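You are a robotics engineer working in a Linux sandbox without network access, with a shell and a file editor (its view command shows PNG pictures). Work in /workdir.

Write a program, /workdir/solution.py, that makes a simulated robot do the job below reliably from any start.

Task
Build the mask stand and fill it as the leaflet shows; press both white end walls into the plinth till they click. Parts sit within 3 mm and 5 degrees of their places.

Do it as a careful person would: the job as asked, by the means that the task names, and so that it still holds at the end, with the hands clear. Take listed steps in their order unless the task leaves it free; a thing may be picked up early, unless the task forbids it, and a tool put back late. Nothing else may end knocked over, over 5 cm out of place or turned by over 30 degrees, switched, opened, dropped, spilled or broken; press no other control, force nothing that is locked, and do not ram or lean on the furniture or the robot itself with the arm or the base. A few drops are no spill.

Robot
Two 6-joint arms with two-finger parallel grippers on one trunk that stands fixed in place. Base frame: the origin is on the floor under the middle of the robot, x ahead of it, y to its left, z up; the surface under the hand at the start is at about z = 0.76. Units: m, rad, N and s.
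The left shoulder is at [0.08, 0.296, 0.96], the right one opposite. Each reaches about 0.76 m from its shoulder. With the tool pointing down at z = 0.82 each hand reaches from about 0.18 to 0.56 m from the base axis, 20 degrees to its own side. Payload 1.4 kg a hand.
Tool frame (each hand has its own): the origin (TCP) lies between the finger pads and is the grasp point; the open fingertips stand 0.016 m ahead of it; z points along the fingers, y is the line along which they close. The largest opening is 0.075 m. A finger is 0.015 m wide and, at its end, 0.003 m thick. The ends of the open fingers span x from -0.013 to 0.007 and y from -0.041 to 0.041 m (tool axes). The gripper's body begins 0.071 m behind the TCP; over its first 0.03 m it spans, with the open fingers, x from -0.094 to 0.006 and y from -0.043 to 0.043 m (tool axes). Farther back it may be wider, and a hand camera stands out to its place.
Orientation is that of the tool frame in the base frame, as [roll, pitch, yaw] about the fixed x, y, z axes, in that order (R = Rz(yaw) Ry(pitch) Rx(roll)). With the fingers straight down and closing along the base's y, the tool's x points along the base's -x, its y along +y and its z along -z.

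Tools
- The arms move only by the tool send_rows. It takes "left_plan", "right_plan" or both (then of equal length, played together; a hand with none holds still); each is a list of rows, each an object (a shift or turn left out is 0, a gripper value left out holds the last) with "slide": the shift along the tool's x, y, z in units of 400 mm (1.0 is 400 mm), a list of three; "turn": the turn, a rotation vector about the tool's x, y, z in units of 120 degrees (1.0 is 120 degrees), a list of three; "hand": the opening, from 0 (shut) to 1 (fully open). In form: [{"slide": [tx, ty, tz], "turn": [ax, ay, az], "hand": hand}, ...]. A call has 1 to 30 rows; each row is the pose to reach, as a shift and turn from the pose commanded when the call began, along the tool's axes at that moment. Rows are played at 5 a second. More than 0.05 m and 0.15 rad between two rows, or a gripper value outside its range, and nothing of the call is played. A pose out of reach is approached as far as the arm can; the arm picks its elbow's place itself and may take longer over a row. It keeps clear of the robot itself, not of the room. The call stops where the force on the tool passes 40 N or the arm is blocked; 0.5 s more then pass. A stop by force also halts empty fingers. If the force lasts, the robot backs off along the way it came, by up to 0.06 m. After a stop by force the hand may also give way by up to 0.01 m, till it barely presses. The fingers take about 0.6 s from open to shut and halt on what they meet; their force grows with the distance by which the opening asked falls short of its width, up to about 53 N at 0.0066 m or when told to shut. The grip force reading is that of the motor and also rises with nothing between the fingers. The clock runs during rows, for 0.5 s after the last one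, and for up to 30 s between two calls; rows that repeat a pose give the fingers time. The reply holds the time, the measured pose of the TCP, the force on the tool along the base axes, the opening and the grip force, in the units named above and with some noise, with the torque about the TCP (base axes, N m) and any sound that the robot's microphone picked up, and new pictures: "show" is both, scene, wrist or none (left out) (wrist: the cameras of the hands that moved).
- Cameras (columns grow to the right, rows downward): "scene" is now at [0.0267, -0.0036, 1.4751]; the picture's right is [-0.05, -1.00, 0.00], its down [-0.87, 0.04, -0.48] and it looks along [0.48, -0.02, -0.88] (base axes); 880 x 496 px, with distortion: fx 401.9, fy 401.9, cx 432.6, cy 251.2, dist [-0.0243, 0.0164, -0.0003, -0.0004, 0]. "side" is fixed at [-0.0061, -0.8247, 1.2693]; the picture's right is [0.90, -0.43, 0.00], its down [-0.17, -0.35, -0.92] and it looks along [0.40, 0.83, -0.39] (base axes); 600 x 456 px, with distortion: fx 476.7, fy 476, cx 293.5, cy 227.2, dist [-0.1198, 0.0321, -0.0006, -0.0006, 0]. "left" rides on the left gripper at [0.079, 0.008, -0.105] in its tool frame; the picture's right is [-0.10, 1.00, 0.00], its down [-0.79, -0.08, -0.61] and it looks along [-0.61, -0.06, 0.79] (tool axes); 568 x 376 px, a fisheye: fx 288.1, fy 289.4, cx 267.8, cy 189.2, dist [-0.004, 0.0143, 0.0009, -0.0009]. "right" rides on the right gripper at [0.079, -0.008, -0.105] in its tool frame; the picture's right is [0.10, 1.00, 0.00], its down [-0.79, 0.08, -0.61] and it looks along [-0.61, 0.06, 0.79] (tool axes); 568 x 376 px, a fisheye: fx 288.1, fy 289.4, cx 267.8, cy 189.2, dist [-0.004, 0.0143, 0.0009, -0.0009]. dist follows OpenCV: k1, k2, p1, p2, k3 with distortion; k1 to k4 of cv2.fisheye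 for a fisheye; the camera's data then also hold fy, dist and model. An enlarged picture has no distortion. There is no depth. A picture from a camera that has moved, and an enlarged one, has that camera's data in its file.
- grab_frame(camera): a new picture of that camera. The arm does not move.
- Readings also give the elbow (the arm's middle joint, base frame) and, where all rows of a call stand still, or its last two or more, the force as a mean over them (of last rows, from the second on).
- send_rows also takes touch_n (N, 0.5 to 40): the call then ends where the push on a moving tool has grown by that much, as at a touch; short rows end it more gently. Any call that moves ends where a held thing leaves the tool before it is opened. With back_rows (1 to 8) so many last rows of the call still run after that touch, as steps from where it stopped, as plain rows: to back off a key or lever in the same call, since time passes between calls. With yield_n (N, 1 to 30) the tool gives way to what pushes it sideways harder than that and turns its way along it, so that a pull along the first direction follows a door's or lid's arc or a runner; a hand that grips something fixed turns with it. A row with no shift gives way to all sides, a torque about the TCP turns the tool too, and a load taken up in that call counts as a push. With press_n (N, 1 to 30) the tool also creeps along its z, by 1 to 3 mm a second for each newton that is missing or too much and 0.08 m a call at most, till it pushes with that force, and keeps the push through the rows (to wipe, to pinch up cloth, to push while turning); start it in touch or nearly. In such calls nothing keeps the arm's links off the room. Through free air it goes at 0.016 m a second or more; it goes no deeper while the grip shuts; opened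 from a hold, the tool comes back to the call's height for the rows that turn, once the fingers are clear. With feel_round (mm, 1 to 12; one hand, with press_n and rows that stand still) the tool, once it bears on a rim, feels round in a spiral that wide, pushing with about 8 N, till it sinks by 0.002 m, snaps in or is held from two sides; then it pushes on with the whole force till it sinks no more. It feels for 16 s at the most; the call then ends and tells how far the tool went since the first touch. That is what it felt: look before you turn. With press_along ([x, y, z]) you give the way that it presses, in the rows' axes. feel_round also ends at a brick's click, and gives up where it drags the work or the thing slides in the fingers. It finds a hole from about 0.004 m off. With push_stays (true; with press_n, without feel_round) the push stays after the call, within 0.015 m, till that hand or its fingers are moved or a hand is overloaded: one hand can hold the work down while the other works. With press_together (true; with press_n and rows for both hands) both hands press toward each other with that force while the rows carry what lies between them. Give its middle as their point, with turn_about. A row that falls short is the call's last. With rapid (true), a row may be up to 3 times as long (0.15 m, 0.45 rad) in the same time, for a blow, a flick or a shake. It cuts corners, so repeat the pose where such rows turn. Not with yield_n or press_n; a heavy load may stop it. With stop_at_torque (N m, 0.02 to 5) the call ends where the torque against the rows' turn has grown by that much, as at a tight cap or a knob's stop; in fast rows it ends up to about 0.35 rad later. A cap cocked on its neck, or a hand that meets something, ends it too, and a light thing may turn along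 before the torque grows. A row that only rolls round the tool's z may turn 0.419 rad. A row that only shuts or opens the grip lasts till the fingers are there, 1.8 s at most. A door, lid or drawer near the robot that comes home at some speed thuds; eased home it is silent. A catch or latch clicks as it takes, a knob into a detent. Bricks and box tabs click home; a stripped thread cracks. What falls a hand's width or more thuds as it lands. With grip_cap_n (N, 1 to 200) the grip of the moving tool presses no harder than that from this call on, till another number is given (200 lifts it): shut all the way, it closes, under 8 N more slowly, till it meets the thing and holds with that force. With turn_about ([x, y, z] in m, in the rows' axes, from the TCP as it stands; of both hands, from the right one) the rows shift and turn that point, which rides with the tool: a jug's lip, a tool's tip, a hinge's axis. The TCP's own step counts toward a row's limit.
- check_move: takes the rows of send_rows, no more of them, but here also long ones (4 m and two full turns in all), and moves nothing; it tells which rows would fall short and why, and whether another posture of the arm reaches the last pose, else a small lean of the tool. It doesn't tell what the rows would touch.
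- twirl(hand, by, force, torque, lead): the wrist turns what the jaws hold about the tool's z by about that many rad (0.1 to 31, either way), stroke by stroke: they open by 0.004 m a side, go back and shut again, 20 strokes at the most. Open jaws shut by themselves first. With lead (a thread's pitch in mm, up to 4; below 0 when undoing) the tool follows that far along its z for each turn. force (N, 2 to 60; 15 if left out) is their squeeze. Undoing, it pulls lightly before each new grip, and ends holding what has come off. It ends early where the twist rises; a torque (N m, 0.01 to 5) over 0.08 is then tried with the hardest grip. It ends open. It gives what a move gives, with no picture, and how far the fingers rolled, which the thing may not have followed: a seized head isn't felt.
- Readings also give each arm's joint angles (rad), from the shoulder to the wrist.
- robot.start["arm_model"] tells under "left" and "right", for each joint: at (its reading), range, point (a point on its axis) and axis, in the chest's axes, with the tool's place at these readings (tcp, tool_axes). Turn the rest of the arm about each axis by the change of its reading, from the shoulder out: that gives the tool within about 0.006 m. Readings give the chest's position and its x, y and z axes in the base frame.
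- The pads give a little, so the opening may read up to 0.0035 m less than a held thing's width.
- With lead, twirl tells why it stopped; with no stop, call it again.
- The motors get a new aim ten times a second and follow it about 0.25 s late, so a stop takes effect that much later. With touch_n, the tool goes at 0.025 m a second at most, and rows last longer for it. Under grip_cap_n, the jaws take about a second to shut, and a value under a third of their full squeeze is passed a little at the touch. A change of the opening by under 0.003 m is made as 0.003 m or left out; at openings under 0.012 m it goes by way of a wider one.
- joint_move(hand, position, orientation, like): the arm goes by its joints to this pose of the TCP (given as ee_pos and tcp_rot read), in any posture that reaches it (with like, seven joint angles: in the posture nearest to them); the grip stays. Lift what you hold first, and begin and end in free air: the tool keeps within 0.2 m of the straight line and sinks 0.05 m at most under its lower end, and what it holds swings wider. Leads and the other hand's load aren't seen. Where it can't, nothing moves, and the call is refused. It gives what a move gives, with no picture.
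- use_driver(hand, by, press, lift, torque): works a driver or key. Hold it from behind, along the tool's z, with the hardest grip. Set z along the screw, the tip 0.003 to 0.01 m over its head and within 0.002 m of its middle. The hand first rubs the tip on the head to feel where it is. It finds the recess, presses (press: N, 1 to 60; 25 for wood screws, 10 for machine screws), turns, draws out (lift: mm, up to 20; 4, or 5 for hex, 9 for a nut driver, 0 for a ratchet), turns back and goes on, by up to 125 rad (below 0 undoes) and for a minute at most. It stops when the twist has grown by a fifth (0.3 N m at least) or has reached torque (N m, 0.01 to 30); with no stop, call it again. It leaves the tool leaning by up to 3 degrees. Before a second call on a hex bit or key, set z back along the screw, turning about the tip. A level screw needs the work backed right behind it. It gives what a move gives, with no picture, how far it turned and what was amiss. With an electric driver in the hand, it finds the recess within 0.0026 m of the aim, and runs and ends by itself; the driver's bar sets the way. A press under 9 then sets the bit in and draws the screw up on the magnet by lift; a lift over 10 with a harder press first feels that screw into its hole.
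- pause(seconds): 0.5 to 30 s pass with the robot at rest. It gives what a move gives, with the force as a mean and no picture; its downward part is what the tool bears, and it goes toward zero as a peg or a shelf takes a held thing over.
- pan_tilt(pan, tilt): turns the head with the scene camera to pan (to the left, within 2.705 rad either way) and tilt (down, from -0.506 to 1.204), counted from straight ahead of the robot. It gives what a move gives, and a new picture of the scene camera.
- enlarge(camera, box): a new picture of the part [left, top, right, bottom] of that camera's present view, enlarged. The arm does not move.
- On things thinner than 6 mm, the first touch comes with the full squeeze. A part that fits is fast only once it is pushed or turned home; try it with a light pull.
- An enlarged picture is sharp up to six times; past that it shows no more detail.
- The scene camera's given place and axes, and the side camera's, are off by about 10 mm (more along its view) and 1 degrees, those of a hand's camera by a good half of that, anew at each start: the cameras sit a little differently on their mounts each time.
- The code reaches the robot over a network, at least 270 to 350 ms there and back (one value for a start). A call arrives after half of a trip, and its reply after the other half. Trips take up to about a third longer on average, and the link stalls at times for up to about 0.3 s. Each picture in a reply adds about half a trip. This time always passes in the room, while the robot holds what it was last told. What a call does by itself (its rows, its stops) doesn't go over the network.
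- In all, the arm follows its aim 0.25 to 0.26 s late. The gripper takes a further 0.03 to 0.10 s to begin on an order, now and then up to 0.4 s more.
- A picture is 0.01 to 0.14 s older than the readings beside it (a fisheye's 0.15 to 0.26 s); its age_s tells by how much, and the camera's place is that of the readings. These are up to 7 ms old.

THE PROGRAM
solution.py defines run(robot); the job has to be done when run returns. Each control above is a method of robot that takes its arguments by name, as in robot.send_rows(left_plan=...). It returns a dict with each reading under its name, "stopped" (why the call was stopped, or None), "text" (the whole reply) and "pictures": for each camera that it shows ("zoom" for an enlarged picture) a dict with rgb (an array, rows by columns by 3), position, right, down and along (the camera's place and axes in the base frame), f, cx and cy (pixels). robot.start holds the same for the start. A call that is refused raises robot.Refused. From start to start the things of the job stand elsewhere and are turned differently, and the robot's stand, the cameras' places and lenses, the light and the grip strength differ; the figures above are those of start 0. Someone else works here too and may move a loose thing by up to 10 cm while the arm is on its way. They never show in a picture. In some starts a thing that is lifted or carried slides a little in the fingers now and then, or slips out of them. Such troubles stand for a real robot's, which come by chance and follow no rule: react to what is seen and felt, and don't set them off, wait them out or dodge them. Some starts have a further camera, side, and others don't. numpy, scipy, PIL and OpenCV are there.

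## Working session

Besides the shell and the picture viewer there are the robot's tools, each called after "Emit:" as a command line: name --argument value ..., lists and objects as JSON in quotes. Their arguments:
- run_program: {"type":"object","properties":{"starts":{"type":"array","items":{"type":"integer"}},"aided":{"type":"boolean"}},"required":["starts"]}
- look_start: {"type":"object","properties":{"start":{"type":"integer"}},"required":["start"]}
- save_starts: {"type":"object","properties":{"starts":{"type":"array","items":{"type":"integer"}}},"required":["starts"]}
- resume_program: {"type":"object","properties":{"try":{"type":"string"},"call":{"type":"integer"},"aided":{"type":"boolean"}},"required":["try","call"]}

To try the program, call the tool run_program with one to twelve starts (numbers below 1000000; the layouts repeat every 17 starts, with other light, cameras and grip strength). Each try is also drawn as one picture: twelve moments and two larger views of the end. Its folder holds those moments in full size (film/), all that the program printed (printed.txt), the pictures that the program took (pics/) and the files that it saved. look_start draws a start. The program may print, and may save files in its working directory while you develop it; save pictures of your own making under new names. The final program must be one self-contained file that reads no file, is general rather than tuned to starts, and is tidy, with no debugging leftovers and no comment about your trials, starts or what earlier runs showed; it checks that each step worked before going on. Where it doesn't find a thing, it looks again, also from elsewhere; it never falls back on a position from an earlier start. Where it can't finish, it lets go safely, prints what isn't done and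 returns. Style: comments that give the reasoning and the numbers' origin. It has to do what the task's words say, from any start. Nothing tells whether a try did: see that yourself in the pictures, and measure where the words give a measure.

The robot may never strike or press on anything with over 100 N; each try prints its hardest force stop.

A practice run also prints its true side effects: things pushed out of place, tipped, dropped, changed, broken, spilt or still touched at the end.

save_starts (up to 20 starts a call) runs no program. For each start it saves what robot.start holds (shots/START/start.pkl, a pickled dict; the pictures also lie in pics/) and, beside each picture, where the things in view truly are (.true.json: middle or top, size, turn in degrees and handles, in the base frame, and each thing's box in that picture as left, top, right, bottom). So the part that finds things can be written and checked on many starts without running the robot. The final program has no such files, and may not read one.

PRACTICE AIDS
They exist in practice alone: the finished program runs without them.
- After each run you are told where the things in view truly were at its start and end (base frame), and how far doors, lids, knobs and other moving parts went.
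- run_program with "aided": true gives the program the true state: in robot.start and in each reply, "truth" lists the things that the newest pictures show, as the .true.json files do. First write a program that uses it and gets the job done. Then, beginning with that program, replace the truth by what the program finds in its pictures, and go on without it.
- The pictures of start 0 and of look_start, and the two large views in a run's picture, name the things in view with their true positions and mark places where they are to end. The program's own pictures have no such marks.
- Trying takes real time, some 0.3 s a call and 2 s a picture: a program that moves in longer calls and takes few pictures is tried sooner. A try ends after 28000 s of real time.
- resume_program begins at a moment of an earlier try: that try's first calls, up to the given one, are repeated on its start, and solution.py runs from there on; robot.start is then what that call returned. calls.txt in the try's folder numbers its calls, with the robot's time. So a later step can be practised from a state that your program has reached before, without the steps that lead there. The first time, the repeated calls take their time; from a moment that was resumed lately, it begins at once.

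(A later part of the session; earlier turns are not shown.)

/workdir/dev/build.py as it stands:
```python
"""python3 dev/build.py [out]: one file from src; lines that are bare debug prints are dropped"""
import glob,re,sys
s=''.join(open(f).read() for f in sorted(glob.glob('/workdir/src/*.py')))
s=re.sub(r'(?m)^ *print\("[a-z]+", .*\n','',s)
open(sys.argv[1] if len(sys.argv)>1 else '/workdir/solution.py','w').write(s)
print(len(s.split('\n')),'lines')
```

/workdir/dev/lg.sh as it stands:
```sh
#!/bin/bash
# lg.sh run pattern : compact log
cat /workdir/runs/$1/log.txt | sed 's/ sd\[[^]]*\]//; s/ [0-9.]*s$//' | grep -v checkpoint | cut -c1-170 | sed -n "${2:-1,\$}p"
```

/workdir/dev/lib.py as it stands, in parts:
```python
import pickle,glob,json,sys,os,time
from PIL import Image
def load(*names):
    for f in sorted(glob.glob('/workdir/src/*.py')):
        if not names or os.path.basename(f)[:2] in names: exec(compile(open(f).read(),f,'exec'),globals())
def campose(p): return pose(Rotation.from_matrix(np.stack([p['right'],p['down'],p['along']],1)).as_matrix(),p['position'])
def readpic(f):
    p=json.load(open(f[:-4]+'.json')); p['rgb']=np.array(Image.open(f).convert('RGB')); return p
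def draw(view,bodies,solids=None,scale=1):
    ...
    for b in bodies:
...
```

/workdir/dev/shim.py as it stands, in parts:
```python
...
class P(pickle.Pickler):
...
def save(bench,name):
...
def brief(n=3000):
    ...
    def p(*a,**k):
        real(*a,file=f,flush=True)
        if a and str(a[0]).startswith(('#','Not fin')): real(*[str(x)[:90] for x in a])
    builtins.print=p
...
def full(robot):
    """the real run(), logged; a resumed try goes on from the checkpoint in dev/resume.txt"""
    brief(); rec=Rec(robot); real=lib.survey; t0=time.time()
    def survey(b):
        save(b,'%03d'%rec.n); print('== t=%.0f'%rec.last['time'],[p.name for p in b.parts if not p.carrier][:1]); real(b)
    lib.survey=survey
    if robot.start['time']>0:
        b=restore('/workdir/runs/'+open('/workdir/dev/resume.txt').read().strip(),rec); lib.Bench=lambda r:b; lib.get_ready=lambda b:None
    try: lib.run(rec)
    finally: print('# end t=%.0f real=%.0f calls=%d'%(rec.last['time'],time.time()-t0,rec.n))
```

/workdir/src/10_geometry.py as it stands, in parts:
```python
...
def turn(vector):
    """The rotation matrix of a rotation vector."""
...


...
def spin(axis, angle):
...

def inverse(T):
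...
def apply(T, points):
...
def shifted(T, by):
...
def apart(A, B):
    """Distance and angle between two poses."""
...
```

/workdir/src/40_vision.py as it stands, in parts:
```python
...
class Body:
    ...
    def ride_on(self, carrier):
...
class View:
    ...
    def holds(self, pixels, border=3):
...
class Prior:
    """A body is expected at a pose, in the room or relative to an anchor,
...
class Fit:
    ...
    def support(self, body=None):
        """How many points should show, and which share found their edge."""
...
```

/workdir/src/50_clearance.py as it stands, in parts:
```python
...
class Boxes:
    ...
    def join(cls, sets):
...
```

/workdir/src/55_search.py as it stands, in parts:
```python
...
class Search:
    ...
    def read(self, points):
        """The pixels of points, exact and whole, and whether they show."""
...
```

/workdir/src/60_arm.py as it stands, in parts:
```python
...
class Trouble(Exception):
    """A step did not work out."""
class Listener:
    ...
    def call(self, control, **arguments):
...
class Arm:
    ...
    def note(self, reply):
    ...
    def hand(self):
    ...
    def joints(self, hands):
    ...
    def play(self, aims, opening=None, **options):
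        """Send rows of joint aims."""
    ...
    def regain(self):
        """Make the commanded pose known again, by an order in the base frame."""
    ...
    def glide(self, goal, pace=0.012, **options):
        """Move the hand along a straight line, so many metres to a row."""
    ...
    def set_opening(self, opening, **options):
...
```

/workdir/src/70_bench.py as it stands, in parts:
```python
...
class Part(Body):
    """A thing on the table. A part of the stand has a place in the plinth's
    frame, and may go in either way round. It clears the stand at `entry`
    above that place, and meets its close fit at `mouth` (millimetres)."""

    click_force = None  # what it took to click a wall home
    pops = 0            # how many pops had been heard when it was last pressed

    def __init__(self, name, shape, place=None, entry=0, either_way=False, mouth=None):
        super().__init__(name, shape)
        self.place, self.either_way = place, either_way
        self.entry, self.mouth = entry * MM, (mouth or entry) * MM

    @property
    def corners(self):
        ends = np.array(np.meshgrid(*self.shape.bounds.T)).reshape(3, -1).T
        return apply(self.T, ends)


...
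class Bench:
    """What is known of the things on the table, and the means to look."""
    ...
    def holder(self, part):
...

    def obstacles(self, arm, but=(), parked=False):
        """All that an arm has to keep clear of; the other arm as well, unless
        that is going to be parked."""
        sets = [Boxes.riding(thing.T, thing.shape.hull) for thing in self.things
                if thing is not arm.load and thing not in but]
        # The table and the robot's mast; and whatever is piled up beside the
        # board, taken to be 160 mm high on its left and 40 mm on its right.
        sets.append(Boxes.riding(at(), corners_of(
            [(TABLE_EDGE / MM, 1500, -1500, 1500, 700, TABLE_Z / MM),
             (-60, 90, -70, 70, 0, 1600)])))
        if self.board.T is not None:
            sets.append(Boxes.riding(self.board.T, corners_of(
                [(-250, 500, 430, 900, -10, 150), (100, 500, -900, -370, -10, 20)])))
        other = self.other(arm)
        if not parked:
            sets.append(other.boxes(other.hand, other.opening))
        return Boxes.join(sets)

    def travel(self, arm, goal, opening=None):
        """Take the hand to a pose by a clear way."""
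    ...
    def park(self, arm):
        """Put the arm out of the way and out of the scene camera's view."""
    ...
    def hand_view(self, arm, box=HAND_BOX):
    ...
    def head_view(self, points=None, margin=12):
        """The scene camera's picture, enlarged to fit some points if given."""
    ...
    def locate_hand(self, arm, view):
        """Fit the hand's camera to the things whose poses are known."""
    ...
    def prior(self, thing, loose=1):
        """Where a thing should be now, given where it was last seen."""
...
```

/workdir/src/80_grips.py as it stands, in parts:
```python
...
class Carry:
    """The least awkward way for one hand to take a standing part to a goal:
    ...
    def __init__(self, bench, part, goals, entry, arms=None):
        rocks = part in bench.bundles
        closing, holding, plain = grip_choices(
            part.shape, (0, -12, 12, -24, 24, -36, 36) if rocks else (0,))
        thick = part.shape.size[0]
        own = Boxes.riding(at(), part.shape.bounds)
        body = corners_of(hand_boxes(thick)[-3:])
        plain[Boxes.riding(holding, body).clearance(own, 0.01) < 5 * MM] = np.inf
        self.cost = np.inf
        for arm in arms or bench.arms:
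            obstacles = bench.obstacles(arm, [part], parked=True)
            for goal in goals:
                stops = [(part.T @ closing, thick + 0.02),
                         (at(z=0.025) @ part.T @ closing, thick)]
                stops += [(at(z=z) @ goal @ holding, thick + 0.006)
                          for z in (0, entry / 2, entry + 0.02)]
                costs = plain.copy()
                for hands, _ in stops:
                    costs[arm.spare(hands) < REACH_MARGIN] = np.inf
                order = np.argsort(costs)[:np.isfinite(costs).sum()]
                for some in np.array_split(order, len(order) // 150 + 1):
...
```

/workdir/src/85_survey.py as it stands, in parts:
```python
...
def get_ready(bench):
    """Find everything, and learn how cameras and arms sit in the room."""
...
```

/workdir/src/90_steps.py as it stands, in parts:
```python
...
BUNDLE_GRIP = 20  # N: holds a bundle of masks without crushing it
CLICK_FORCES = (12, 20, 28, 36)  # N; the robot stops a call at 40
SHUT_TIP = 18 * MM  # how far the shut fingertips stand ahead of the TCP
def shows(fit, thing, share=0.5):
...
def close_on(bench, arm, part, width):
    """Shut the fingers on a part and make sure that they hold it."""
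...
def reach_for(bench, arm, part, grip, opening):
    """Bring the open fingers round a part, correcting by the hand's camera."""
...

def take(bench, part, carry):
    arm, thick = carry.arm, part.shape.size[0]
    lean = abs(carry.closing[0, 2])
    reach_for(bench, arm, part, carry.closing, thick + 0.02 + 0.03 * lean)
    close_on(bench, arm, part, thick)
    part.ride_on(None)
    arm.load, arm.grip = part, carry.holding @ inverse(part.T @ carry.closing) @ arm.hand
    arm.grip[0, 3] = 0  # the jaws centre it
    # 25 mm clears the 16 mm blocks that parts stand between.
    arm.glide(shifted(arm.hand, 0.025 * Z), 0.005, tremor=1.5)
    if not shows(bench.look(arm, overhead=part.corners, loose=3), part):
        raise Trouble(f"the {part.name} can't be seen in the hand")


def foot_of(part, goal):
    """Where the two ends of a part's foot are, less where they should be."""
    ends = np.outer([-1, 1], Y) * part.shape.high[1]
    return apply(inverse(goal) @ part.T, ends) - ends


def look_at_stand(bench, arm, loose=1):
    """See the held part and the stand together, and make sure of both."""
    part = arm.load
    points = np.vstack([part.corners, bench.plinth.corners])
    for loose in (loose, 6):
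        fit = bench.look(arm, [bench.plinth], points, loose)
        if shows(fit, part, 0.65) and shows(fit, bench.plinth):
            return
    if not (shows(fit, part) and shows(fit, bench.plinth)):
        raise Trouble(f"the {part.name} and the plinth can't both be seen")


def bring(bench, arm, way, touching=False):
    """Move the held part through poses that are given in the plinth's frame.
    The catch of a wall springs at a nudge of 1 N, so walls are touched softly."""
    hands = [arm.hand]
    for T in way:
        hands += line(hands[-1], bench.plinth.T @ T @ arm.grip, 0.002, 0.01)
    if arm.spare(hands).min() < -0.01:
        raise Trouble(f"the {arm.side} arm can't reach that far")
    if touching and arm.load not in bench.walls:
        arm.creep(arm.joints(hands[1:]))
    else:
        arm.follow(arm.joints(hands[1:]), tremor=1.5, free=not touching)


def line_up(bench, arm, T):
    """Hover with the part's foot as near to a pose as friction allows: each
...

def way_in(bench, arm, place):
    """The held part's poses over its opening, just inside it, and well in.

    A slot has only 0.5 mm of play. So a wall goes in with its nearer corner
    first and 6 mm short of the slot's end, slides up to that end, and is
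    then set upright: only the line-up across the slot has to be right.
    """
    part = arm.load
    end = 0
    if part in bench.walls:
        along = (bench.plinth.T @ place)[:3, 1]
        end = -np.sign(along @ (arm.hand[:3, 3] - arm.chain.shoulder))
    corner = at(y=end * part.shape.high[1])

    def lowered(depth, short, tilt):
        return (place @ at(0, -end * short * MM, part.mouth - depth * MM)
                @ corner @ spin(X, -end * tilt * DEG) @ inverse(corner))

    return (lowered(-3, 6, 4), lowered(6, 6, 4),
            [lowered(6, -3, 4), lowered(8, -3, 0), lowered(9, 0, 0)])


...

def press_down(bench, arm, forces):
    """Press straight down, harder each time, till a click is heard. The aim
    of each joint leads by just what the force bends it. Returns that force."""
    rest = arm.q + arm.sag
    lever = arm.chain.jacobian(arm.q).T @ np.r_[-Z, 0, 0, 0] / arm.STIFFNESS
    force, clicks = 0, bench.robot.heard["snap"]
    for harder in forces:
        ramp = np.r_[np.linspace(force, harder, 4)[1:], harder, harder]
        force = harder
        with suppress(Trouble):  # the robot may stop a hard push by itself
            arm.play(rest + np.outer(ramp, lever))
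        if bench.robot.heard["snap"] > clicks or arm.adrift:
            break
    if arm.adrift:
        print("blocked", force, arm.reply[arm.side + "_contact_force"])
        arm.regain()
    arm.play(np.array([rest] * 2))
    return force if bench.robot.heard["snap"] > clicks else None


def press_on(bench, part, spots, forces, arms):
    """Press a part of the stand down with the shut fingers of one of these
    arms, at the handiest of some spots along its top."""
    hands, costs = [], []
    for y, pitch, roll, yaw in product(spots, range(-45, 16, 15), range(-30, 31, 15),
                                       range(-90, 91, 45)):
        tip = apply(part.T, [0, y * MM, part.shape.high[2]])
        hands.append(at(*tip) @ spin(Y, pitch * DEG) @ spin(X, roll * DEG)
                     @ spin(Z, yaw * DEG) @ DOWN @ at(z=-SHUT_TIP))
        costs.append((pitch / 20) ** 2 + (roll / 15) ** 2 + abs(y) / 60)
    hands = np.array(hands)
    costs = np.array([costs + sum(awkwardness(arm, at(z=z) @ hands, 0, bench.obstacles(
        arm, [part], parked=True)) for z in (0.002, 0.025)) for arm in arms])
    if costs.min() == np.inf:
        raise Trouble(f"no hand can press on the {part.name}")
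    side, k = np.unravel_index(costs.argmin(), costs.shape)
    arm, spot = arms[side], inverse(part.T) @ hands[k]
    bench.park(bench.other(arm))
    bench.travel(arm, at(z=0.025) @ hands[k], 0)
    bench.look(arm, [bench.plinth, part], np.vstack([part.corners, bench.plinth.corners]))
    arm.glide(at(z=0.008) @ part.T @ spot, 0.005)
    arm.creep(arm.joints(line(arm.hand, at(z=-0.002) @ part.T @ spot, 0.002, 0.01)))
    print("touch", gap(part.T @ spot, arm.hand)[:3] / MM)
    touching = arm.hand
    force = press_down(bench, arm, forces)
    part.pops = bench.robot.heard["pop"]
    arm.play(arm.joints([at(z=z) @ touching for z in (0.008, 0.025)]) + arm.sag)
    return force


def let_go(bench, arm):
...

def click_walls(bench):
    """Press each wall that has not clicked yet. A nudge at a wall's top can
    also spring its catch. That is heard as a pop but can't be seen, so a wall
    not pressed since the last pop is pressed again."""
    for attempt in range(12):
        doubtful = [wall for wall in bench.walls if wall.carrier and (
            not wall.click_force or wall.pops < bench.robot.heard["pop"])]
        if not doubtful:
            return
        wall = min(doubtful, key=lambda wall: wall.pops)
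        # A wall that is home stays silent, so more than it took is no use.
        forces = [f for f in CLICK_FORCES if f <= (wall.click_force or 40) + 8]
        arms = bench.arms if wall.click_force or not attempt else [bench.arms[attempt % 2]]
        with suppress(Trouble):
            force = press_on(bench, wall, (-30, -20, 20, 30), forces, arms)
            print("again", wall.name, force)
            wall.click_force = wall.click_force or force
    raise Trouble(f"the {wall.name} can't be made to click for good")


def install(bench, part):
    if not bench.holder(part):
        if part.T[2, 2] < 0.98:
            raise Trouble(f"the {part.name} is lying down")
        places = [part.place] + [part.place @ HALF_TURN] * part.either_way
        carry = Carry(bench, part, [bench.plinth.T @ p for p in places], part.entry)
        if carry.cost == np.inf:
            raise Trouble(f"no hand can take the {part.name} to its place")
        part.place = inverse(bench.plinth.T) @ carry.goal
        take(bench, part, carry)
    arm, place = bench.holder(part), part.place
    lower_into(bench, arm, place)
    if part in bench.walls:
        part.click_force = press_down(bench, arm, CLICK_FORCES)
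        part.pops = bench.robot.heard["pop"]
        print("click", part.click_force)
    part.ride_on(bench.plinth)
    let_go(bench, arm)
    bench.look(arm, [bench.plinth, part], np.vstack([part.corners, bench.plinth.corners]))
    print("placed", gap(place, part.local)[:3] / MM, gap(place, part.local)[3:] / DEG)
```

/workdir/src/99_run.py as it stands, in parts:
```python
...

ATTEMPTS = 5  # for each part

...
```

```bash
cd /workdir && python3 - <<'EOF'
def sub(path, old, new, count=1):
    s=open(path).read()
    assert old in s, (path, old[:60])
    open(path,'w').write(s.replace(old,new,count))
def between(path,a,b,new):
    s=open(path).read(); i=s.index(a); j=s.index(b,i) if b else len(s)
    open(path,'w').write(s[:i]+new+s[j:])

sub('src/70_bench.py','''    pops = 0            # how many pops had been heard when it was last pressed
''','''    pops = 0            # how many pops had been heard when it was last pressed
    presses = 0         # how often it has been pressed since the last of them
    origin = None       # where it was taken from
''')
sub('src/70_bench.py','''    def obstacles(self''','''    def on_plinth(self, part):
        """Whether a part's middle is over the plinth."""
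        middle = apply(inverse(self.plinth.T) @ part.T, part.shape.middle)
        return (abs(middle[:2]) < PLINTH.high[:2]).all()

    def obstacles(self''')

sub('src/80_grips.py','''        self.cost = np.inf
''','''        # Inside the stand the fingers have little room to open.
        self.opening = thick + (0.008 if bench.on_plinth(part) else 0.02)
        self.cost = np.inf
''')
sub('src/80_grips.py','(part.T @ closing, thick + 0.02)','(part.T @ closing, self.opening)')

f='src/90_steps.py'
sub(f,'CLICK_FORCES = (12, 20, 28, 36)  # N; the robot stops a call at 40','CLICK_FORCES = (12, 20, 28, 36, 44, 52)  # N; push fits take up to 45')
between(f,'def take(','def foot_of','''def take(bench, part, carry):
    arm, thick = carry.arm, part.shape.size[0]
    lean = abs(carry.closing[0, 2])
    reach_for(bench, arm, part, carry.closing, carry.opening + 0.03 * lean)
    close_on(bench, arm, part, thick)
    part.origin = part.T
    arm.load, arm.grip = part, carry.holding @ inverse(part.T @ carry.closing) @ arm.hand
    arm.grip[0, 3] = 0  # the jaws centre it
    if not bench.on_plinth(part):
        # 25 mm clears the 16 mm blocks that parts stand between.
        arm.glide(shifted(arm.hand, 0.025 * Z), 0.005, tremor=1.5)
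    if not shows(bench.look(arm, overhead=part.corners, loose=3), part):
        raise Trouble(f"the {part.name} can't be seen in the hand")


''')
between(f,'def look_at_stand','def bring','''def look_at_stand(bench, arm, loose=1):
    """See the held part and the stand together. Tells whether both showed."""
    points = np.vstack([arm.load.corners, bench.plinth.corners])
    for loose in (loose, 4):
        fit = bench.look(arm, [bench.plinth], points, loose)
        if shows(fit, arm.load) and shows(fit, bench.plinth):
            return True
    return False


''')
between(f,'def way_in','def press_down','''def lift_clear(bench, arm):
    """If the held part is in the stand, draw it straight up and out."""
    part = arm.load
    now = inverse(bench.plinth.T) @ part.T
    rise = part.place[2, 3] + part.entry + 0.015 - now[2, 3]
    if bench.on_plinth(part) and rise > 0:
        bring(bench, arm, [at(z=rise) @ now], touching=True)


def enter(bench, arm):
    """Carry the held part to the stand and get its foot into the opening.

    A slot has only 0.5 mm of play. So a wall goes in with its nearer corner
    first and 6 mm short of the slot's end, slides up to that end, and is
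    then set upright: only the line-up across the slot has to be right.
    """
    part, end = arm.load, 0
    if part in bench.walls:
        along = (bench.plinth.T @ part.place)[:3, 1]
        end = -np.sign(along @ (bench.plinth.T[:3, 3] - arm.chain.shoulder))
    corner = at(y=end * part.shape.high[1])

    def lowered(depth, short, tilt):
        return (part.place @ at(0, -end * short * MM, part.mouth - depth * MM)
                @ corner @ spin(X, -end * tilt * DEG) @ inverse(corner))

    def foot():
        return foot_of(part, bench.plinth.T @ lowered(0, 0, 0))

    def look(loose=1):
        if not look_at_stand(bench, arm, loose):
            raise Trouble(f"the {part.name} and the plinth can't both be seen")

    lift_clear(bench, arm)
    bench.travel(arm, bench.plinth.T @ at(z=part.entry + 0.02) @ part.place @ arm.grip)
    look(loose=3)
    over = lowered(-3, 6, 4)
    bring(bench, arm, [at(z=part.entry - part.mouth + 0.002) @ over])
    # Should the pictures mislead, later attempts aim a little to each side.
    for aside in ((0, 0), (0, 0), (0, 0), (1, 0), (-1, 0), (0, 1), (0, -1), (2, 0), (-2, 0)):
        aside = at(*np.array(aside) * MM)
        look()
        line_up(bench, arm, over @ aside)
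        bring(bench, arm, [lowered(6, 6, 4) @ aside], touching=True)
        print("dip", foot().ravel() / MM)
        if foot()[:, 2].min() < -0.002:
            # The arm is soft, so it may have to aim well past the slot's end.
            for past in (4, 8, 12):
                if end * foot()[:, 1].mean() < -MM:
                    bring(bench, arm, [lowered(6, -past, 4)], touching=True)
            bring(bench, arm, [lowered(8, -3, 0), lowered(9, 0, 0)], touching=True)
            look()
            print("in", foot().ravel() / MM)
            if foot()[:, 2].max() < -0.003:
                return
        bring(bench, arm, [at(z=0.003) @ over], touching=True)
    raise Trouble(f"the {part.name} does not go in")


def descend(bench, arm):
    """Lower the held part in stages, so that a jam or a slide in the fingers
    is noticed before the soft arm pushes hard. The hand trails its aim on the
    way down, so each stage aims lower by what the last one fell short."""
    part, lag = arm.load, 0.0
    # Walls are pressed the last bit of the way; bundles are first centred.
    last = 3 * MM * (part in bench.walls + bench.bundles)

    def height():
        return foot_of(part, bench.plinth.T @ part.place)[:, 2].mean()

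    for _ in range(12):
        if height() < last + 2 * MM:
            return
        aim = max(height() - 0.028, last) - lag
        bring(bench, arm, [at(z=aim) @ part.place], touching=True)
        lag = max(height() - aim, 0)
        look_at_stand(bench, arm)
        print("stage", round(aim / MM), round(lag / MM, 1), foot_of(part, bench.plinth.T @ part.place).ravel() / MM)
        if lag > 0.012:
            break
    if height() > last + 4 * MM:
        raise Trouble(f"the {part.name} jams")


def centre(bench, arm):
    """A bundle has play all round, so only the hand can put it right. It
    hovers 2 mm up for that, where the floor doesn't drag on it."""
    part = arm.load
    for _ in range(4):
        line_up(bench, arm, at(z=0.002) @ part.place)
        look_at_stand(bench, arm)
        miss = foot_of(part, bench.plinth.T @ part.place)
        print("centre", miss.ravel() / MM)
        if abs(miss[:, :2]).max() < MM and miss[:, 2].max() < 4 * MM:
            break


''')
sub(f,'''    part.pops = bench.robot.heard["pop"]
    arm.play(arm.joints([at(z=z)''','''    part.note_press(force, bench.robot.heard["pop"])
    arm.play(arm.joints([at(z=z)''')
sub(f,'''for z in (0.008, 0.025)]) + arm.sag)
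    return force
''','''for z in (0.008, 0.025)]) + arm.sag)
    print("again", part.name, force)
''')
between(f,'def click_walls',None,'''def click_walls(bench):
    """See to it that both walls have clicked and stay so.

    A nudge at a wall's top can spring its catch. That is heard as a pop but
    can't be seen, so after a pop both walls are pressed again. A wall that is
    home stays silent; it is pressed harder only while a click is still owing.
    """
    heard = bench.robot.heard
    for _ in range(12):
        for wall in bench.walls:
            wall.presses *= wall.pops == heard["pop"]
        wall = min(bench.walls, key=lambda wall: wall.presses)
        owing = heard["snap"] - heard["pop"] < 2
        if wall.presses > (2 if owing else 0):
            return
        most = np.inf if wall.presses else (wall.click_force or 36) + 8
        arms = [bench.arms[wall.presses - 1]] if wall.presses else bench.arms
        try:
            press_on(bench, wall, (-30, -20, 20, 30), [f for f in CLICK_FORCES if f <= most], arms)
        except Trouble as trouble:
            print("trouble", trouble)
            wall.note_press(None, heard["pop"])
            survey(bench)


def misfit(bench, part, views):
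    """How far a fitted part's middle is from its place, and how much it is
    turned; None if it doesn't show there."""
    cameras = [view.camera for view in views if view.camera is not bench.head]
    priors = [Prior(camera, camera.T, 1, 0.3) for camera in cameras]
    part.local = part.place
    for spread in (2.5, 8):
        fit = Fit(views, bench.things, bench.things, cameras + [bench.plinth, part],
                  priors + [bench.prior(bench.plinth, 0.5),
                            Prior(part, part.place, spread, spread / 2, bench.plinth)], 100)
        print("seat", part.name, "%d %.2f" % fit.support(part), gap(part.place, part.local)[:3] / MM, gap(part.place, part.local)[3:] / DEG)
        if shows(fit, part):
            middle = at(*part.shape.middle)
            return np.array(apart(part.place @ middle, part.local @ middle))
    return None


def check_seat(bench, arm, part, allowed):
    """Measure from two sides how a part sits that has just been let go. If
    it is off by more than allowed, it counts as loose again."""
    near = bench.hand_view(arm)
    bench.locate_hand(arm, near)
    bench.park(arm)
    above = bench.head_view(np.vstack([part.corners, bench.plinth.corners]))
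    off = misfit(bench, part, [near, above])
    if off is None or (off > (allowed, 3.5 * DEG)).any():
        part.ride_on(None)
        raise Trouble(f"the {part.name} does not sit in its place")
    if part not in bench.bundles:
        part.local = part.place  # close fits are truer than the pictures


def install(bench, part, allowed):
    if not bench.holder(part):
        if part.T[2, 2] < 0.98:
            raise Trouble(f"the {part.name} is lying down")
        places = [part.place] + [part.place @ HALF_TURN] * part.either_way
        if bench.on_plinth(part):
            places = [min(places, key=lambda T: apart(bench.plinth.T @ T, part.T)[1])]
        carry = Carry(bench, part, [bench.plinth.T @ p for p in places], part.entry)
        if carry.cost == np.inf:
            raise Trouble(f"no hand can take the {part.name} to its place")
        part.place = inverse(bench.plinth.T) @ carry.goal
        take(bench, part, carry)
    arm = bench.holder(part)
    if (abs(foot_of(part, bench.plinth.T @ part.place)) > (0.008, 0.02, part.mouth - 0.003)).any():
        enter(bench, arm)
    descend(bench, arm)
    if part in bench.walls:
        part.note_press(press_down(bench, arm, CLICK_FORCES[:-1]), bench.robot.heard["pop"])
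        print("click", part.click_force)
    elif part in bench.bundles:
        centre(bench, arm)
    part.ride_on(bench.plinth)
    part.local = part.place
    let_go(bench, arm)
    check_seat(bench, arm, part, allowed)
''')
sub('src/70_bench.py','''    @property
    def corners''','''    def note_press(self, click_force, pops):
        """A wall that has clicked is done with till the next pop."""
        self.presses = 3 if click_force else self.presses + 1
        self.click_force, self.pops = click_force or self.click_force, pops

    @property
    def corners''')

between('src/99_run.py','ATTEMPTS',None,'''ATTEMPTS = 6  # for each part
TOLERANCE = 3 * MM, 5 * DEG  # as the task gives it


def recover(bench):
    """After a mishap: note what has left a hand, and free the fingers."""
    for arm in bench.arms:
        arm.note(bench.robot.call("pause", seconds=1.0))
        if arm.adrift:
            arm.regain()
        if arm.load and not arm.holds():
            arm.load.T, arm.load = None, None
        if not arm.load:
            arm.set_opening(min(arm.opening + 0.012, arm.WIDEST))
        elif bench.plinth.T is not None:
            with suppress(Trouble):
                lift_clear(bench, arm)


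def build(bench):
    get_ready(bench)
    for step in (bench.walls, bench.panels, bench.bundles, [bench.rail]):
        failures = Counter()
        while todo := [part for part in step if not part.carrier]:
            # Within a step the order is free: a difficult part waits its turn.
            part = min(todo, key=lambda part: (not bench.holder(part), failures[part]))
            try:
                survey(bench)
                if part.T is None or bench.plinth.T is None:
                    raise Trouble(f"the {part.name} or the plinth is not to be seen")
                # The pictures measure to about a millimetre, so first leave
                # that much in hand.
                install(bench, part, TOLERANCE[0] - MM * (failures[part] < 2))
            except Trouble as trouble:
                print("trouble", trouble)
                failures[part] += 1
                recover(bench)
                if failures[part] == ATTEMPTS:
                    raise
        click_walls(bench)


def put_back(bench, arm):
    """Set a part that can't be fitted down where it was taken from."""
    origin = arm.load.origin
    bench.travel(arm, at(z=0.025) @ origin @ arm.grip)
    arm.glide(origin @ arm.grip, 0.005, free=False)
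    let_go(bench, arm)


def run(robot):
    bench = Bench(robot)
    try:
        build(bench)
    except (Trouble, robot.Refused) as trouble:
        print(f"Not finished: {trouble}.")
    for arm in bench.arms:
        with suppress(Trouble, robot.Refused):
            if arm.load:
                put_back(bench, arm)
        with suppress(Trouble, robot.Refused):
            bench.park(arm)
    for part in bench.parts:
        if not part.carrier:
            print(f"Not done: the {part.name} is not in its place.")
    if bench.robot.heard["snap"] - bench.robot.heard["pop"] < 2:
        print("Not done: not both walls were heard to click and stay so.")
''')
EOF
sed -i "s/('#','Not fin')/('#','Not ')/" dev/shim.py
cat > dev/ev.sh <<'EOF'
#!/bin/bash
# events of a run, on one line
for r in "$@"; do echo "--- $r"; grep -v "\] look\|^cand\|checkpoint\|^touch" /workdir/runs/$r/log.txt | python3 -c "
import sys,re
o=[]
for l in sys.stdin:
    l=' '.join(l.split())
    v=[float(x) for x in re.findall(r'-?\d[\d.]*',l)]
    if l.startswith(('dip','in ')): l='%s%.0f'%(l[0],min(v[2],v[5]) if l[0]=='d' else max(v[2],v[5]))
    if l.startswith('stage'): l='s%.0f/%.0f'%((v[4]+v[7])/2,v[1])
    if l.startswith('centre'): l='c(%.1f %.1f %.0f)'%((v[0]+v[3])/2,v[1],max(v[2],v[5]))
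    if l.startswith('seat'): l='S(%.2f: %.1f %.1f %.1f|%.1f)'%(*v[1:5],max(map(abs,v[5:])))
    l=l.replace('heard: ','').replace('; the commanded pose is now the measured one','').replace('== t=','\n ').replace(\"'\",'')
    if 'trouble' in l and 'was stopped' in l: continue
    o.append(l)
print(' '.join(o))" | cut -c1-${W:-400}; done
EOF
python3 dev/build.py /tmp/s.py && python3 -m pyflakes /tmp/s.py 2>&1 | head; python3 -c "
import sys; sys.path.insert(0,'dev'); import shim"; echo 023_start40/cp_124.pkl > dev/resume.txt
```

```text
2078 lines
python3.13: No module named pyflakes
```

Emit:
resume_program --try "023_start40" --call 124

```text
start 40: the program crashed; ended at 428 s after 37 calls; force stops 0; side effects: none; picture: runs/024_start40/film.png
truly, at the start (base frame, m): green panel middle [0.35, 0.217, 0.794], turned -90.0 degrees; orange panel middle [0.405, 0.217, 0.8], turned -90.0 degrees; blue panel middle [0.46, 0.217, 0.806], turned -90.0 degrees; yellow mask bundle middle [0.527, 0.175, 0.813], turned 85.0 degrees; blue mask bundle middle [0.587, 0.215, 0.817], turned -90.0 degrees; header rail middle [0.553, -0.051, 0.793], turned -86.0 degrees; grooved end wall middle [0.405, -0.21, 0.836], turned -90.0 degrees; grooved end wall middle [0.405, -0.295, 0.836], turned -90.0 degrees; mask stand plinth middle [0.425, -0.03, 0.782], turned -90.0 degrees; grey parts board middle [0.465, -0.02, 0.773], turned -90.0 degrees; wet wipe pack middle [0.384, 0.488, 0.785], turned -40.0 degrees; travel wipe sachet middle [0.403, 0.538, 0.815], turned -78.0 degrees; wet wipe pack middle [0.552, 0.509, 0.836], turned -7.0 degrees; wet wipe pack middle [0.464, 0.559, 0.785], turned -37.0 degrees
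truly, at the end (base frame, m): green panel middle [0.35, 0.217, 0.794], turned -90.0 degrees; orange panel middle [0.405, 0.217, 0.8], turned -90.0 degrees; blue panel middle [0.472, -0.031, 0.828], turned -91.0 degrees; yellow mask bundle middle [0.527, 0.175, 0.813], turned 85.0 degrees; blue mask bundle middle [0.587, 0.215, 0.817], turned -90.0 degrees; header rail middle [0.553, -0.051, 0.793], turned -86.0 degrees; grooved end wall middle [0.423, -0.128, 0.844], turned -91.0 degrees; grooved end wall middle [0.426, 0.068, 0.844], turned -91.0 degrees; mask stand plinth middle [0.425, -0.03, 0.782], turned -91.0 degrees; grey parts board middle [0.465, -0.02, 0.773], turned -90.0 degrees; mask stand leaflet middle [0.803, -0.079, 0.893], turned -91.0 degrees; kitchen scale tare button middle [0.604, -0.555, 0.779], slid to -0.0 (shut 0.0, open 0.002)
truly, parts that move: kitchen scale tare button slides from 0 (shut) to 2 (open) mm: -0 at the start, -0 to -0 on the way, -0 at the end
# end t=428 real=85 calls=161
```

```bash
cd /workdir && tail -12 runs/024_start40/printed.txt | cut -c1-200; tail -5 runs/024_start40/log.txt | cut -c1-200
```

```text
# end t=428 real=85 calls=161
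    with open(f'cp_{name}.pkl','wb') as f: P(f).dump((bench,bench.robot.controls.n))
                                           ~~~~~~~~~^^^^^^^^^^^^^^^^^^^^^^^^^^^^^^^^

_pickle.PicklingError: Can't pickle <class 'lib.Bench'>: it's not the same object as lib.Bench
```

```bash
cd /workdir && python3 - <<'EOF'
s=open('dev/shim.py').read()
s=s.replace("lib.Bench=lambda r:b; lib.get_ready","b.panels[1].mouth=.106; lib.Bench.__init__=lambda s,r:s.__dict__.update(b.__dict__); lib.get_ready")
open('dev/shim.py','w').write(s)
EOF
```

```text
(no output)
```

Emit:
resume_program --try "023_start40" --call 124

```text
start 40: the program ran to its end; ended at 1240 s after 383 calls; force stops 0; side effects: none; picture: runs/025_start40/film.png
truly, at the start (base frame, m): green panel middle [0.35, 0.217, 0.794], turned -90.0 degrees; orange panel middle [0.405, 0.217, 0.8], turned -90.0 degrees; blue panel middle [0.46, 0.217, 0.806], turned -90.0 degrees; yellow mask bundle middle [0.527, 0.175, 0.813], turned 85.0 degrees; blue mask bundle middle [0.587, 0.215, 0.817], turned -90.0 degrees; header rail middle [0.553, -0.051, 0.793], turned -86.0 degrees; grooved end wall middle [0.405, -0.21, 0.836], turned -90.0 degrees; grooved end wall middle [0.405, -0.295, 0.836], turned -90.0 degrees; mask stand plinth middle [0.425, -0.03, 0.782], turned -90.0 degrees; grey parts board middle [0.465, -0.02, 0.773], turned -90.0 degrees; wet wipe pack middle [0.384, 0.488, 0.785], turned -40.0 degrees; travel wipe sachet middle [0.403, 0.538, 0.815], turned -78.0 degrees; wet wipe pack middle [0.552, 0.509, 0.836], turned -7.0 degrees; wet wipe pack middle [0.464, 0.559, 0.785], turned -37.0 degrees
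truly, at the end (base frame, m): green panel middle [0.378, -0.03, 0.816], turned -91.0 degrees; orange panel middle [0.424, -0.031, 0.822], turned -91.0 degrees; yellow mask bundle middle [0.401, -0.029, 0.835], turned 89.0 degrees; blue mask bundle middle [0.446, -0.03, 0.839], turned -91.0 degrees; header rail middle [0.425, -0.031, 0.911], turned -91.0 degrees; grooved end wall middle [0.424, -0.128, 0.844], turned -91.0 degrees; grooved end wall middle [0.426, 0.068, 0.844], turned -91.0 degrees; travel wipe sachet middle [0.403, 0.538, 0.815], turned -78.0 degrees; wet wipe pack middle [0.384, 0.488, 0.785], turned -40.0 degrees; wet wipe pack middle [0.464, 0.559, 0.785], turned -37.0 degrees; travel wipe sachet middle [0.333, 0.666, 0.766], turned -126.0 degrees; wet wipe pack middle [0.552, 0.509, 0.836], turned -7.0 degrees; travel wipe sachet middle [0.353, 0.697, 0.778], turned -114.0 degrees; wet wipe pack middle [0.547, 0.648, 0.834], turned -165.0 degrees; wet wipe pack middle [0.514, 0.656, 0.785], turned -33.0 degrees; wet wipe pack middle [0.642, 0.565, 0.876], turned -88.0 degrees
truly, parts that move: kitchen scale tare button slides from 0 (shut) to 2 (open) mm: -0 at the start, -0 to -0 on the way, -0 at the end
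# end t=1240 real=1186 calls=507
```

```bash
cd /workdir && W=700 dev/ev.sh 025_start40; dev/lg.sh 025_start40 | grep look | sed 's/ d\[[^]]*\] all:[^ ]*//' | sed -n 1,16p | cut -c1-140; ls runs/025_start40
```

```text
--- 025_start40
again left wall None again right wall None 
 398 [orange panel] d2 d-6 i-8 [184] pop s63/0 s37/2 s8/1 s0/1 S(0.97: -0.1 -0.2 0.5|0.5) 
 518 [green panel] d-8 i-7 s85/4 s58/5 s29/4 s-5/4 S(0.97: 0.4 0.0 0.7|0.8) [255] snap again left wall 20 again right wall None 
 679 [yellow bundle] d-9 i-11 s20/0 s4/1 c(-0.2 -2.6 6) c(0.2 0.7 1) S(0.89: -2.0 1.3 -0.2|1.1) 
 806 [blue bundle] d-9 i-10 s73/0 s41/0 s16/2 s3/3 c(1.0 -0.1 2) c(-0.0 0.1 3) S(0.95: 0.6 -2.0 -0.6|2.2) trouble the blue bundle does not sit in its place 
 953 [blue bundle] [400] pop c(0.7 0.1 1) S(0.98: 2.5 -0.1 -1.4|2.5) [418] snap again left wall 20 again right wall None 
 1063 [header rail] [455] pop [457] pop d-2 d-2 d-4 i-7 s2/2 s2/4 S(0.99: 0.7 -0.5 1.2|0.9) [491] snap again left wall 20 [503] snap again right wall 20 # end t=1240 real=1186 calls=507
  [128] look l plinth:307/0.86 leftwal:441/0.88 
  [141] look r plinth:291/0.89 rightwa:502/0.87 
  [155] look l orangep:404/0.95 
  [157] look l orangep:148/0.92 
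  [162] look l orangep:412/0.92  grip[0.3 -0.9 -0.5 | -0.0 -0.4 0.5]
  [166] look l plinth:297/0.74 orangep:364/0.91  grip[-0.4 0.1 -1.6 | -0.0 -0.5 -0.2]
  [169] look l plinth:302/0.80 orangep:358/0.92  grip[0.0 -0.1 -0.2 | -0.0 -0.0 0.0]
  [175] look l plinth:309/0.77 orangep:352/0.92  grip[-0.0 0.1 0.1 | -0.2 0.0 -0.1]
  [183] look l plinth:318/0.79 orangep:343/0.94  grip[0.0 0.1 0.2 | -0.3 0.0 0.0]
  [186] look l plinth:325/0.84 orangep:292/0.93  grip[0.2 -0.0 0.9 | 0.0 0.3 0.2]
  [189] look l plinth:269/0.88 orangep:235/0.90  grip[-0.2 0.1 1.0 | -0.2 0.5 -0.1]
  [192] look l plinth:215/0.95 orangep:159/0.91  grip[-0.4 -0.1 -2.8 | 0.1 -0.3 -0.4]
  [195] look l plinth:214/0.94 orangep:127/0.91  grip[0.5 0.5 1.3 | -0.8 0.2 0.3]
  [206] look l greenpa:524/0.96 
  [208] look l greenpa:154/0.95 
  [214] look l greenpa:392/0.93  grip[0.0 -2.2 -2.3 | -0.3 0.0 0.3]
calls.txt
cp_149.pkl
cp_201.pkl
cp_270.pkl
cp_322.pkl
cp_386.pkl
cp_433.pkl
film
film.png
log.txt
o128.jpg
o141.jpg
o155.jpg
o157.jpg
o162.jpg
o166.jpg
o169.jpg
o175.jpg
o183.jpg
o186.jpg
o189.jpg
o192.jpg
o195.jpg
o206.jpg
o208.jpg
o214.jpg
o218.jpg
o221.jpg
o229.jpg
o232.jpg
o235.jpg
o238.jpg
o241.jpg
o251.jpg
o262.jpg
o276.jpg
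o278.jpg
o284.jpg
o288.jpg
o291.jpg
o299.jpg
o302.jpg
o305.jpg
o311.jpg
o316.jpg
o327.jpg
o329.jpg
o335.jpg
o339.jpg
o342.jpg
o350.jpg
o353.jpg
o356.jpg
o359.jpg
o362.jpg
o369.jpg
o376.jpg
o391.jpg
o393.jpg
o398.jpg
o404.jpg
o414.jpg
o425.jpg
o439.jpg
o441.jpg
o447.jpg
o451.jpg
o454.jpg
o461.jpg
o467.jpg
o472.jpg
o475.jpg
o478.jpg
o487.jpg
o499.jpg
pics
printed.txt
solution.py
```

```bash
cd /workdir && dev/lg.sh 025_start40 | sed -n '/yellow bundle/,/header rail/p' | grep -v "^stage\|^cand" | sed 's/ all:[^ ]*//; s/plinth:[^ ]*//' | cut -c1-150 | head -48
```

```text
== t=679 ['yellow bundle']
  [276] look l d[1.6 1.2 0.1 | -0.5 0.1 0.2] yellowb:457/0.82 
  [278] look l d[-0.1 -2.4 0.0 | 0.4 0.0 -0.4] yellowb:178/0.81 
  [284] look l d[-0.1 1.1 -0.1 | -0.1 0.1 0.1] yellowb:425/0.74  grip[0.3 1.0 0.6 | -0.3 2.0 0.0]
  [288] look l d[0.2 0.4 -1.5 | -0.2 0.0 0.2]  yellowb:353/0.82  grip[0.0 0.5 0.2 | 1.7 -0.3 -0.2]
  [291] look l d[0.3 -1.1 0.3 | -0.0 0.3 -0.2]  yellowb:357/0.87  grip[0.0 -1.0 1.5 | 0.6 0.3 0.3]
dip [-0.28 -0.22 -9.47 -0.42 -0.22 -9.09]
  [299] look l d[0.7 1.0 0.2 | 0.0 0.0 0.2]  yellowb:351/0.87  grip[-0.0 0.0 -0.1 | 0.1 -0.1 -0.0]
in [  0.73  -0.3  -10.52   0.31  -0.3  -10.97]
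  [302] look l d[-0.0 -0.1 0.0 | 0.1 0.0 -0.0]  yellowb:293/0.83  grip[-0.2 0.1 -0.5 | 0.7 0.3 -0.2]
  [305] look l d[0.5 0.5 0.3 | 0.2 0.1 0.0]  yellowb:282/0.83  grip[0.1 0.0 0.2 | 0.1 -0.6 0.1]
  [311] look l d[-0.9 -1.3 -0.1 | -0.1 -0.1 -0.0]  yellowb:291/0.84  grip[0.0 -0.1 -0.0 | 0.1 -0.1 0.0]
centre [-0.21 -2.56  5.91 -0.23 -2.56  4.82]
  [316] look l d[0.4 -0.3 0.5 | -0.0 0.0 -0.1]  yellowb:279/0.82  grip[0.0 0.0 0.1 | 0.1 -0.1 -0.0]
centre [0.09 0.74 1.08 0.25 0.74 1.26]
seat yellow bundle 339 0.89 [-2.01  1.33 -0.21] [ 0.15  1.06 -0.24]
== t=806 ['blue bundle']
  [327] look l d[-0.4 -2.7 2.7 | 0.5 -0.3 -0.2] bluebun:377/0.91 
  [329] look l d[1.4 2.0 0.3 | 0.4 0.5 -0.1] bluebun:159/0.58 
  [335] look l d[0.1 3.6 -2.7 | -1.2 -0.2 0.3] bluebun:416/0.88  grip[0.4 5.2 -3.2 | -2.1 -0.5 -0.2]
  [339] look l d[-0.2 0.8 0.7 | 0.3 -0.0 -0.2]  bluebun:311/0.85  grip[-0.2 -0.5 -1.8 | 1.1 -0.5 0.1]
  [342] look l d[-0.5 1.1 -0.6 | 0.1 -0.1 0.1]  bluebun:310/0.90  grip[0.1 0.0 0.1 | -0.0 0.2 -0.0]
dip [ 0.86  0.06 -8.84  0.74  0.06 -8.57]
  [350] look l d[0.5 0.4 -0.0 | -0.1 0.1 0.0]  bluebun:312/0.84  grip[-0.1 -0.0 -0.1 | 0.0 -0.2 -0.0]
in [ 1.42  0.21 -9.67  1.16  0.21 -9.65]
  [353] look l d[0.8 0.9 -0.7 | -0.1 0.2 0.1]  bluebun:324/0.85  grip[-0.1 -0.1 -0.2 | 0.1 -0.0 -0.0]
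  [356] look l d[-0.1 -0.2 -0.1 | 0.2 -0.1 0.0]  bluebun:227/0.83  grip[0.4 -0.4 0.4 | -0.4 0.1 0.5]
  [359] look l d[0.1 0.8 0.4 | 0.2 0.1 -0.3]  bluebun:152/0.86  grip[1.0 1.0 0.2 | 0.7 1.2 -0.5]
  [362] look l d[-0.6 0.3 -0.3 | 0.3 0.2 -0.1]  bluebun:107/0.89  grip[-1.0 1.1 0.5 | -0.3 0.1 -0.5]
  [369] look l d[0.6 -0.2 -0.6 | 0.1 -0.1 0.0]  bluebun:107/0.89  grip[-0.7 -1.2 0.6 | 0.4 0.1 0.2]
centre [ 0.52 -0.1   2.29  1.5  -0.11  1.56]
  [376] look l d[-0.4 -0.4 -0.2 | -0.5 -0.2 -0.1]  bluebun:106/0.93  grip[0.1 0.4 -0.5 | -0.4 0.1 -0.0]
centre [-0.17  0.11  1.98  0.09  0.11  2.71]
seat blue bundle 290 0.95 [ 0.61 -2.03 -0.59] [ 0.21 -2.18  0.25]
trouble the blue bundle does not sit in its place
== t=953 ['blue bundle']
  [391] look l d[-0.5 0.8 1.2 | -0.1 -0.1 0.1] bluebun:344/0.95 
  [393] look l d[0.2 -0.3 -2.2 | 0.3 0.0 0.0] bluebun:0/0.00 
  [398] look l d[-0.3 -0.0 -0.1 | 0.0 0.0 -0.0] bluebun:136/0.86  grip[-0.2 -2.1 0.6 | -0.1 -0.8 -0.3]
  [400] heard: pop
  [404] look l d[-0.1 0.6 -0.3 | 0.3 -0.1 0.0]  bluebun:117/0.87  grip[0.6 0.0 -0.4 | 0.7 0.5 0.1]
centre [0.8  0.09 1.42 0.52 0.09 0.21]
seat blue bundle 288 0.98 [ 2.49 -0.14 -1.38] [-0.3  -2.51 -0.36]
  [414] look l d[0.2 0.4 0.6 | -0.1 -0.5 0.1]  leftwal:397/0.83 
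touch [ 1.12 -0.67  1.86]
  [418] heard: snap
again left wall 20
  [425] look r d[1.6 0.5 0.3 | -0.2 -0.0 -0.0]  rightwa:433/0.86 
```

View /workdir/runs/025_start40/o376.jpg

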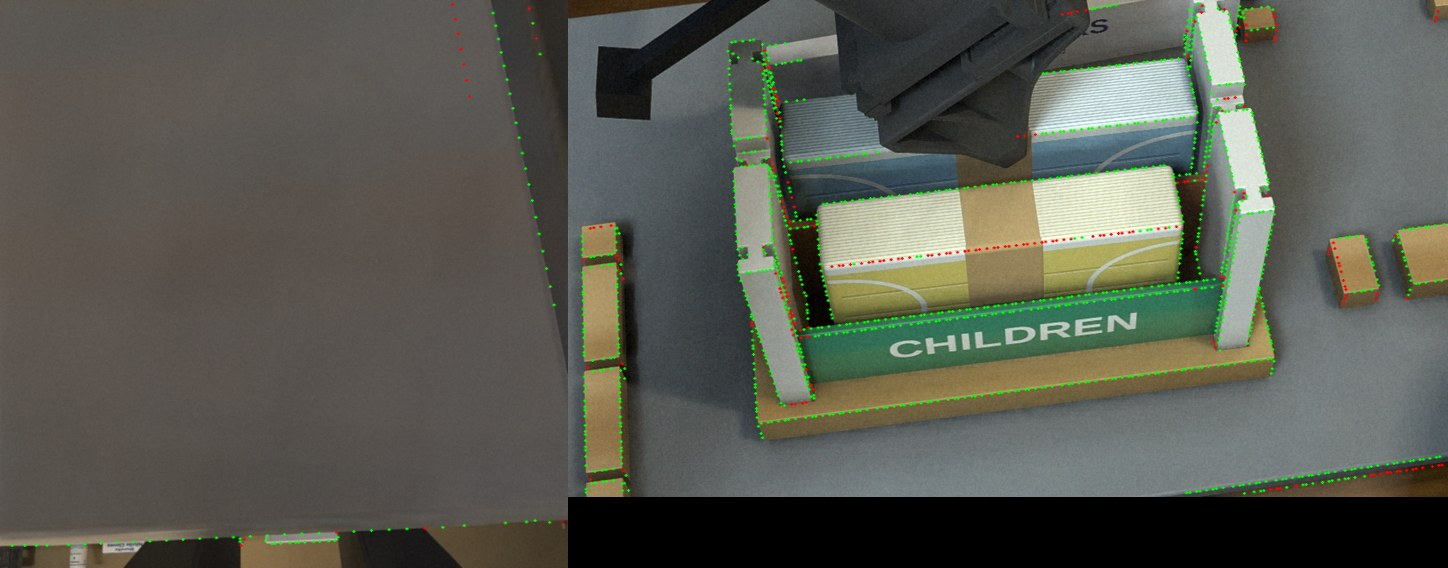

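```bash
cd /workdir && ls runs/025_start40/pics | sed -n '1,3p' && python3 - <<'EOF'
from PIL import Image
import glob
fs=sorted(glob.glob('runs/025_start40/pics/*zoom*.png'))
print(len(fs),[f.split('/')[-1] for f in fs[58:76]])
a=Image.open('runs/025_start40/o327.jpg'); b=Image.open('runs/025_start40/o276.jpg'); c=Image.open('runs/025_start40/o335.jpg')
print(a.size,b.size,c.size)
im=Image.new('RGB',(1448,568+497)); im.paste(a,(0,0)); im.paste(b,(600,0)); im.paste(c.crop((568,0,1448,497)),(0,568)); im.paste(c.crop((0,0,568,497)),(880,568)); im.save('v/a.png')
EOF
```

```text
157_zoom.json
157_zoom.png
160_zoom.json
143 ['323_zoom.png', '329_zoom.png', '330_zoom.png', '333_zoom.png', '334_zoom.png', '336_zoom.png', '337_zoom.png', '345_zoom.png', '346_zoom.png', '348_zoom.png', '349_zoom.png', '351_zoom.png', '352_zoom.png', '357_zoom.png', '358_zoom.png', '363_zoom.png', '364_zoom.png', '367_zoom.png']
(1448, 568) (1448, 568) (1448, 568)
```

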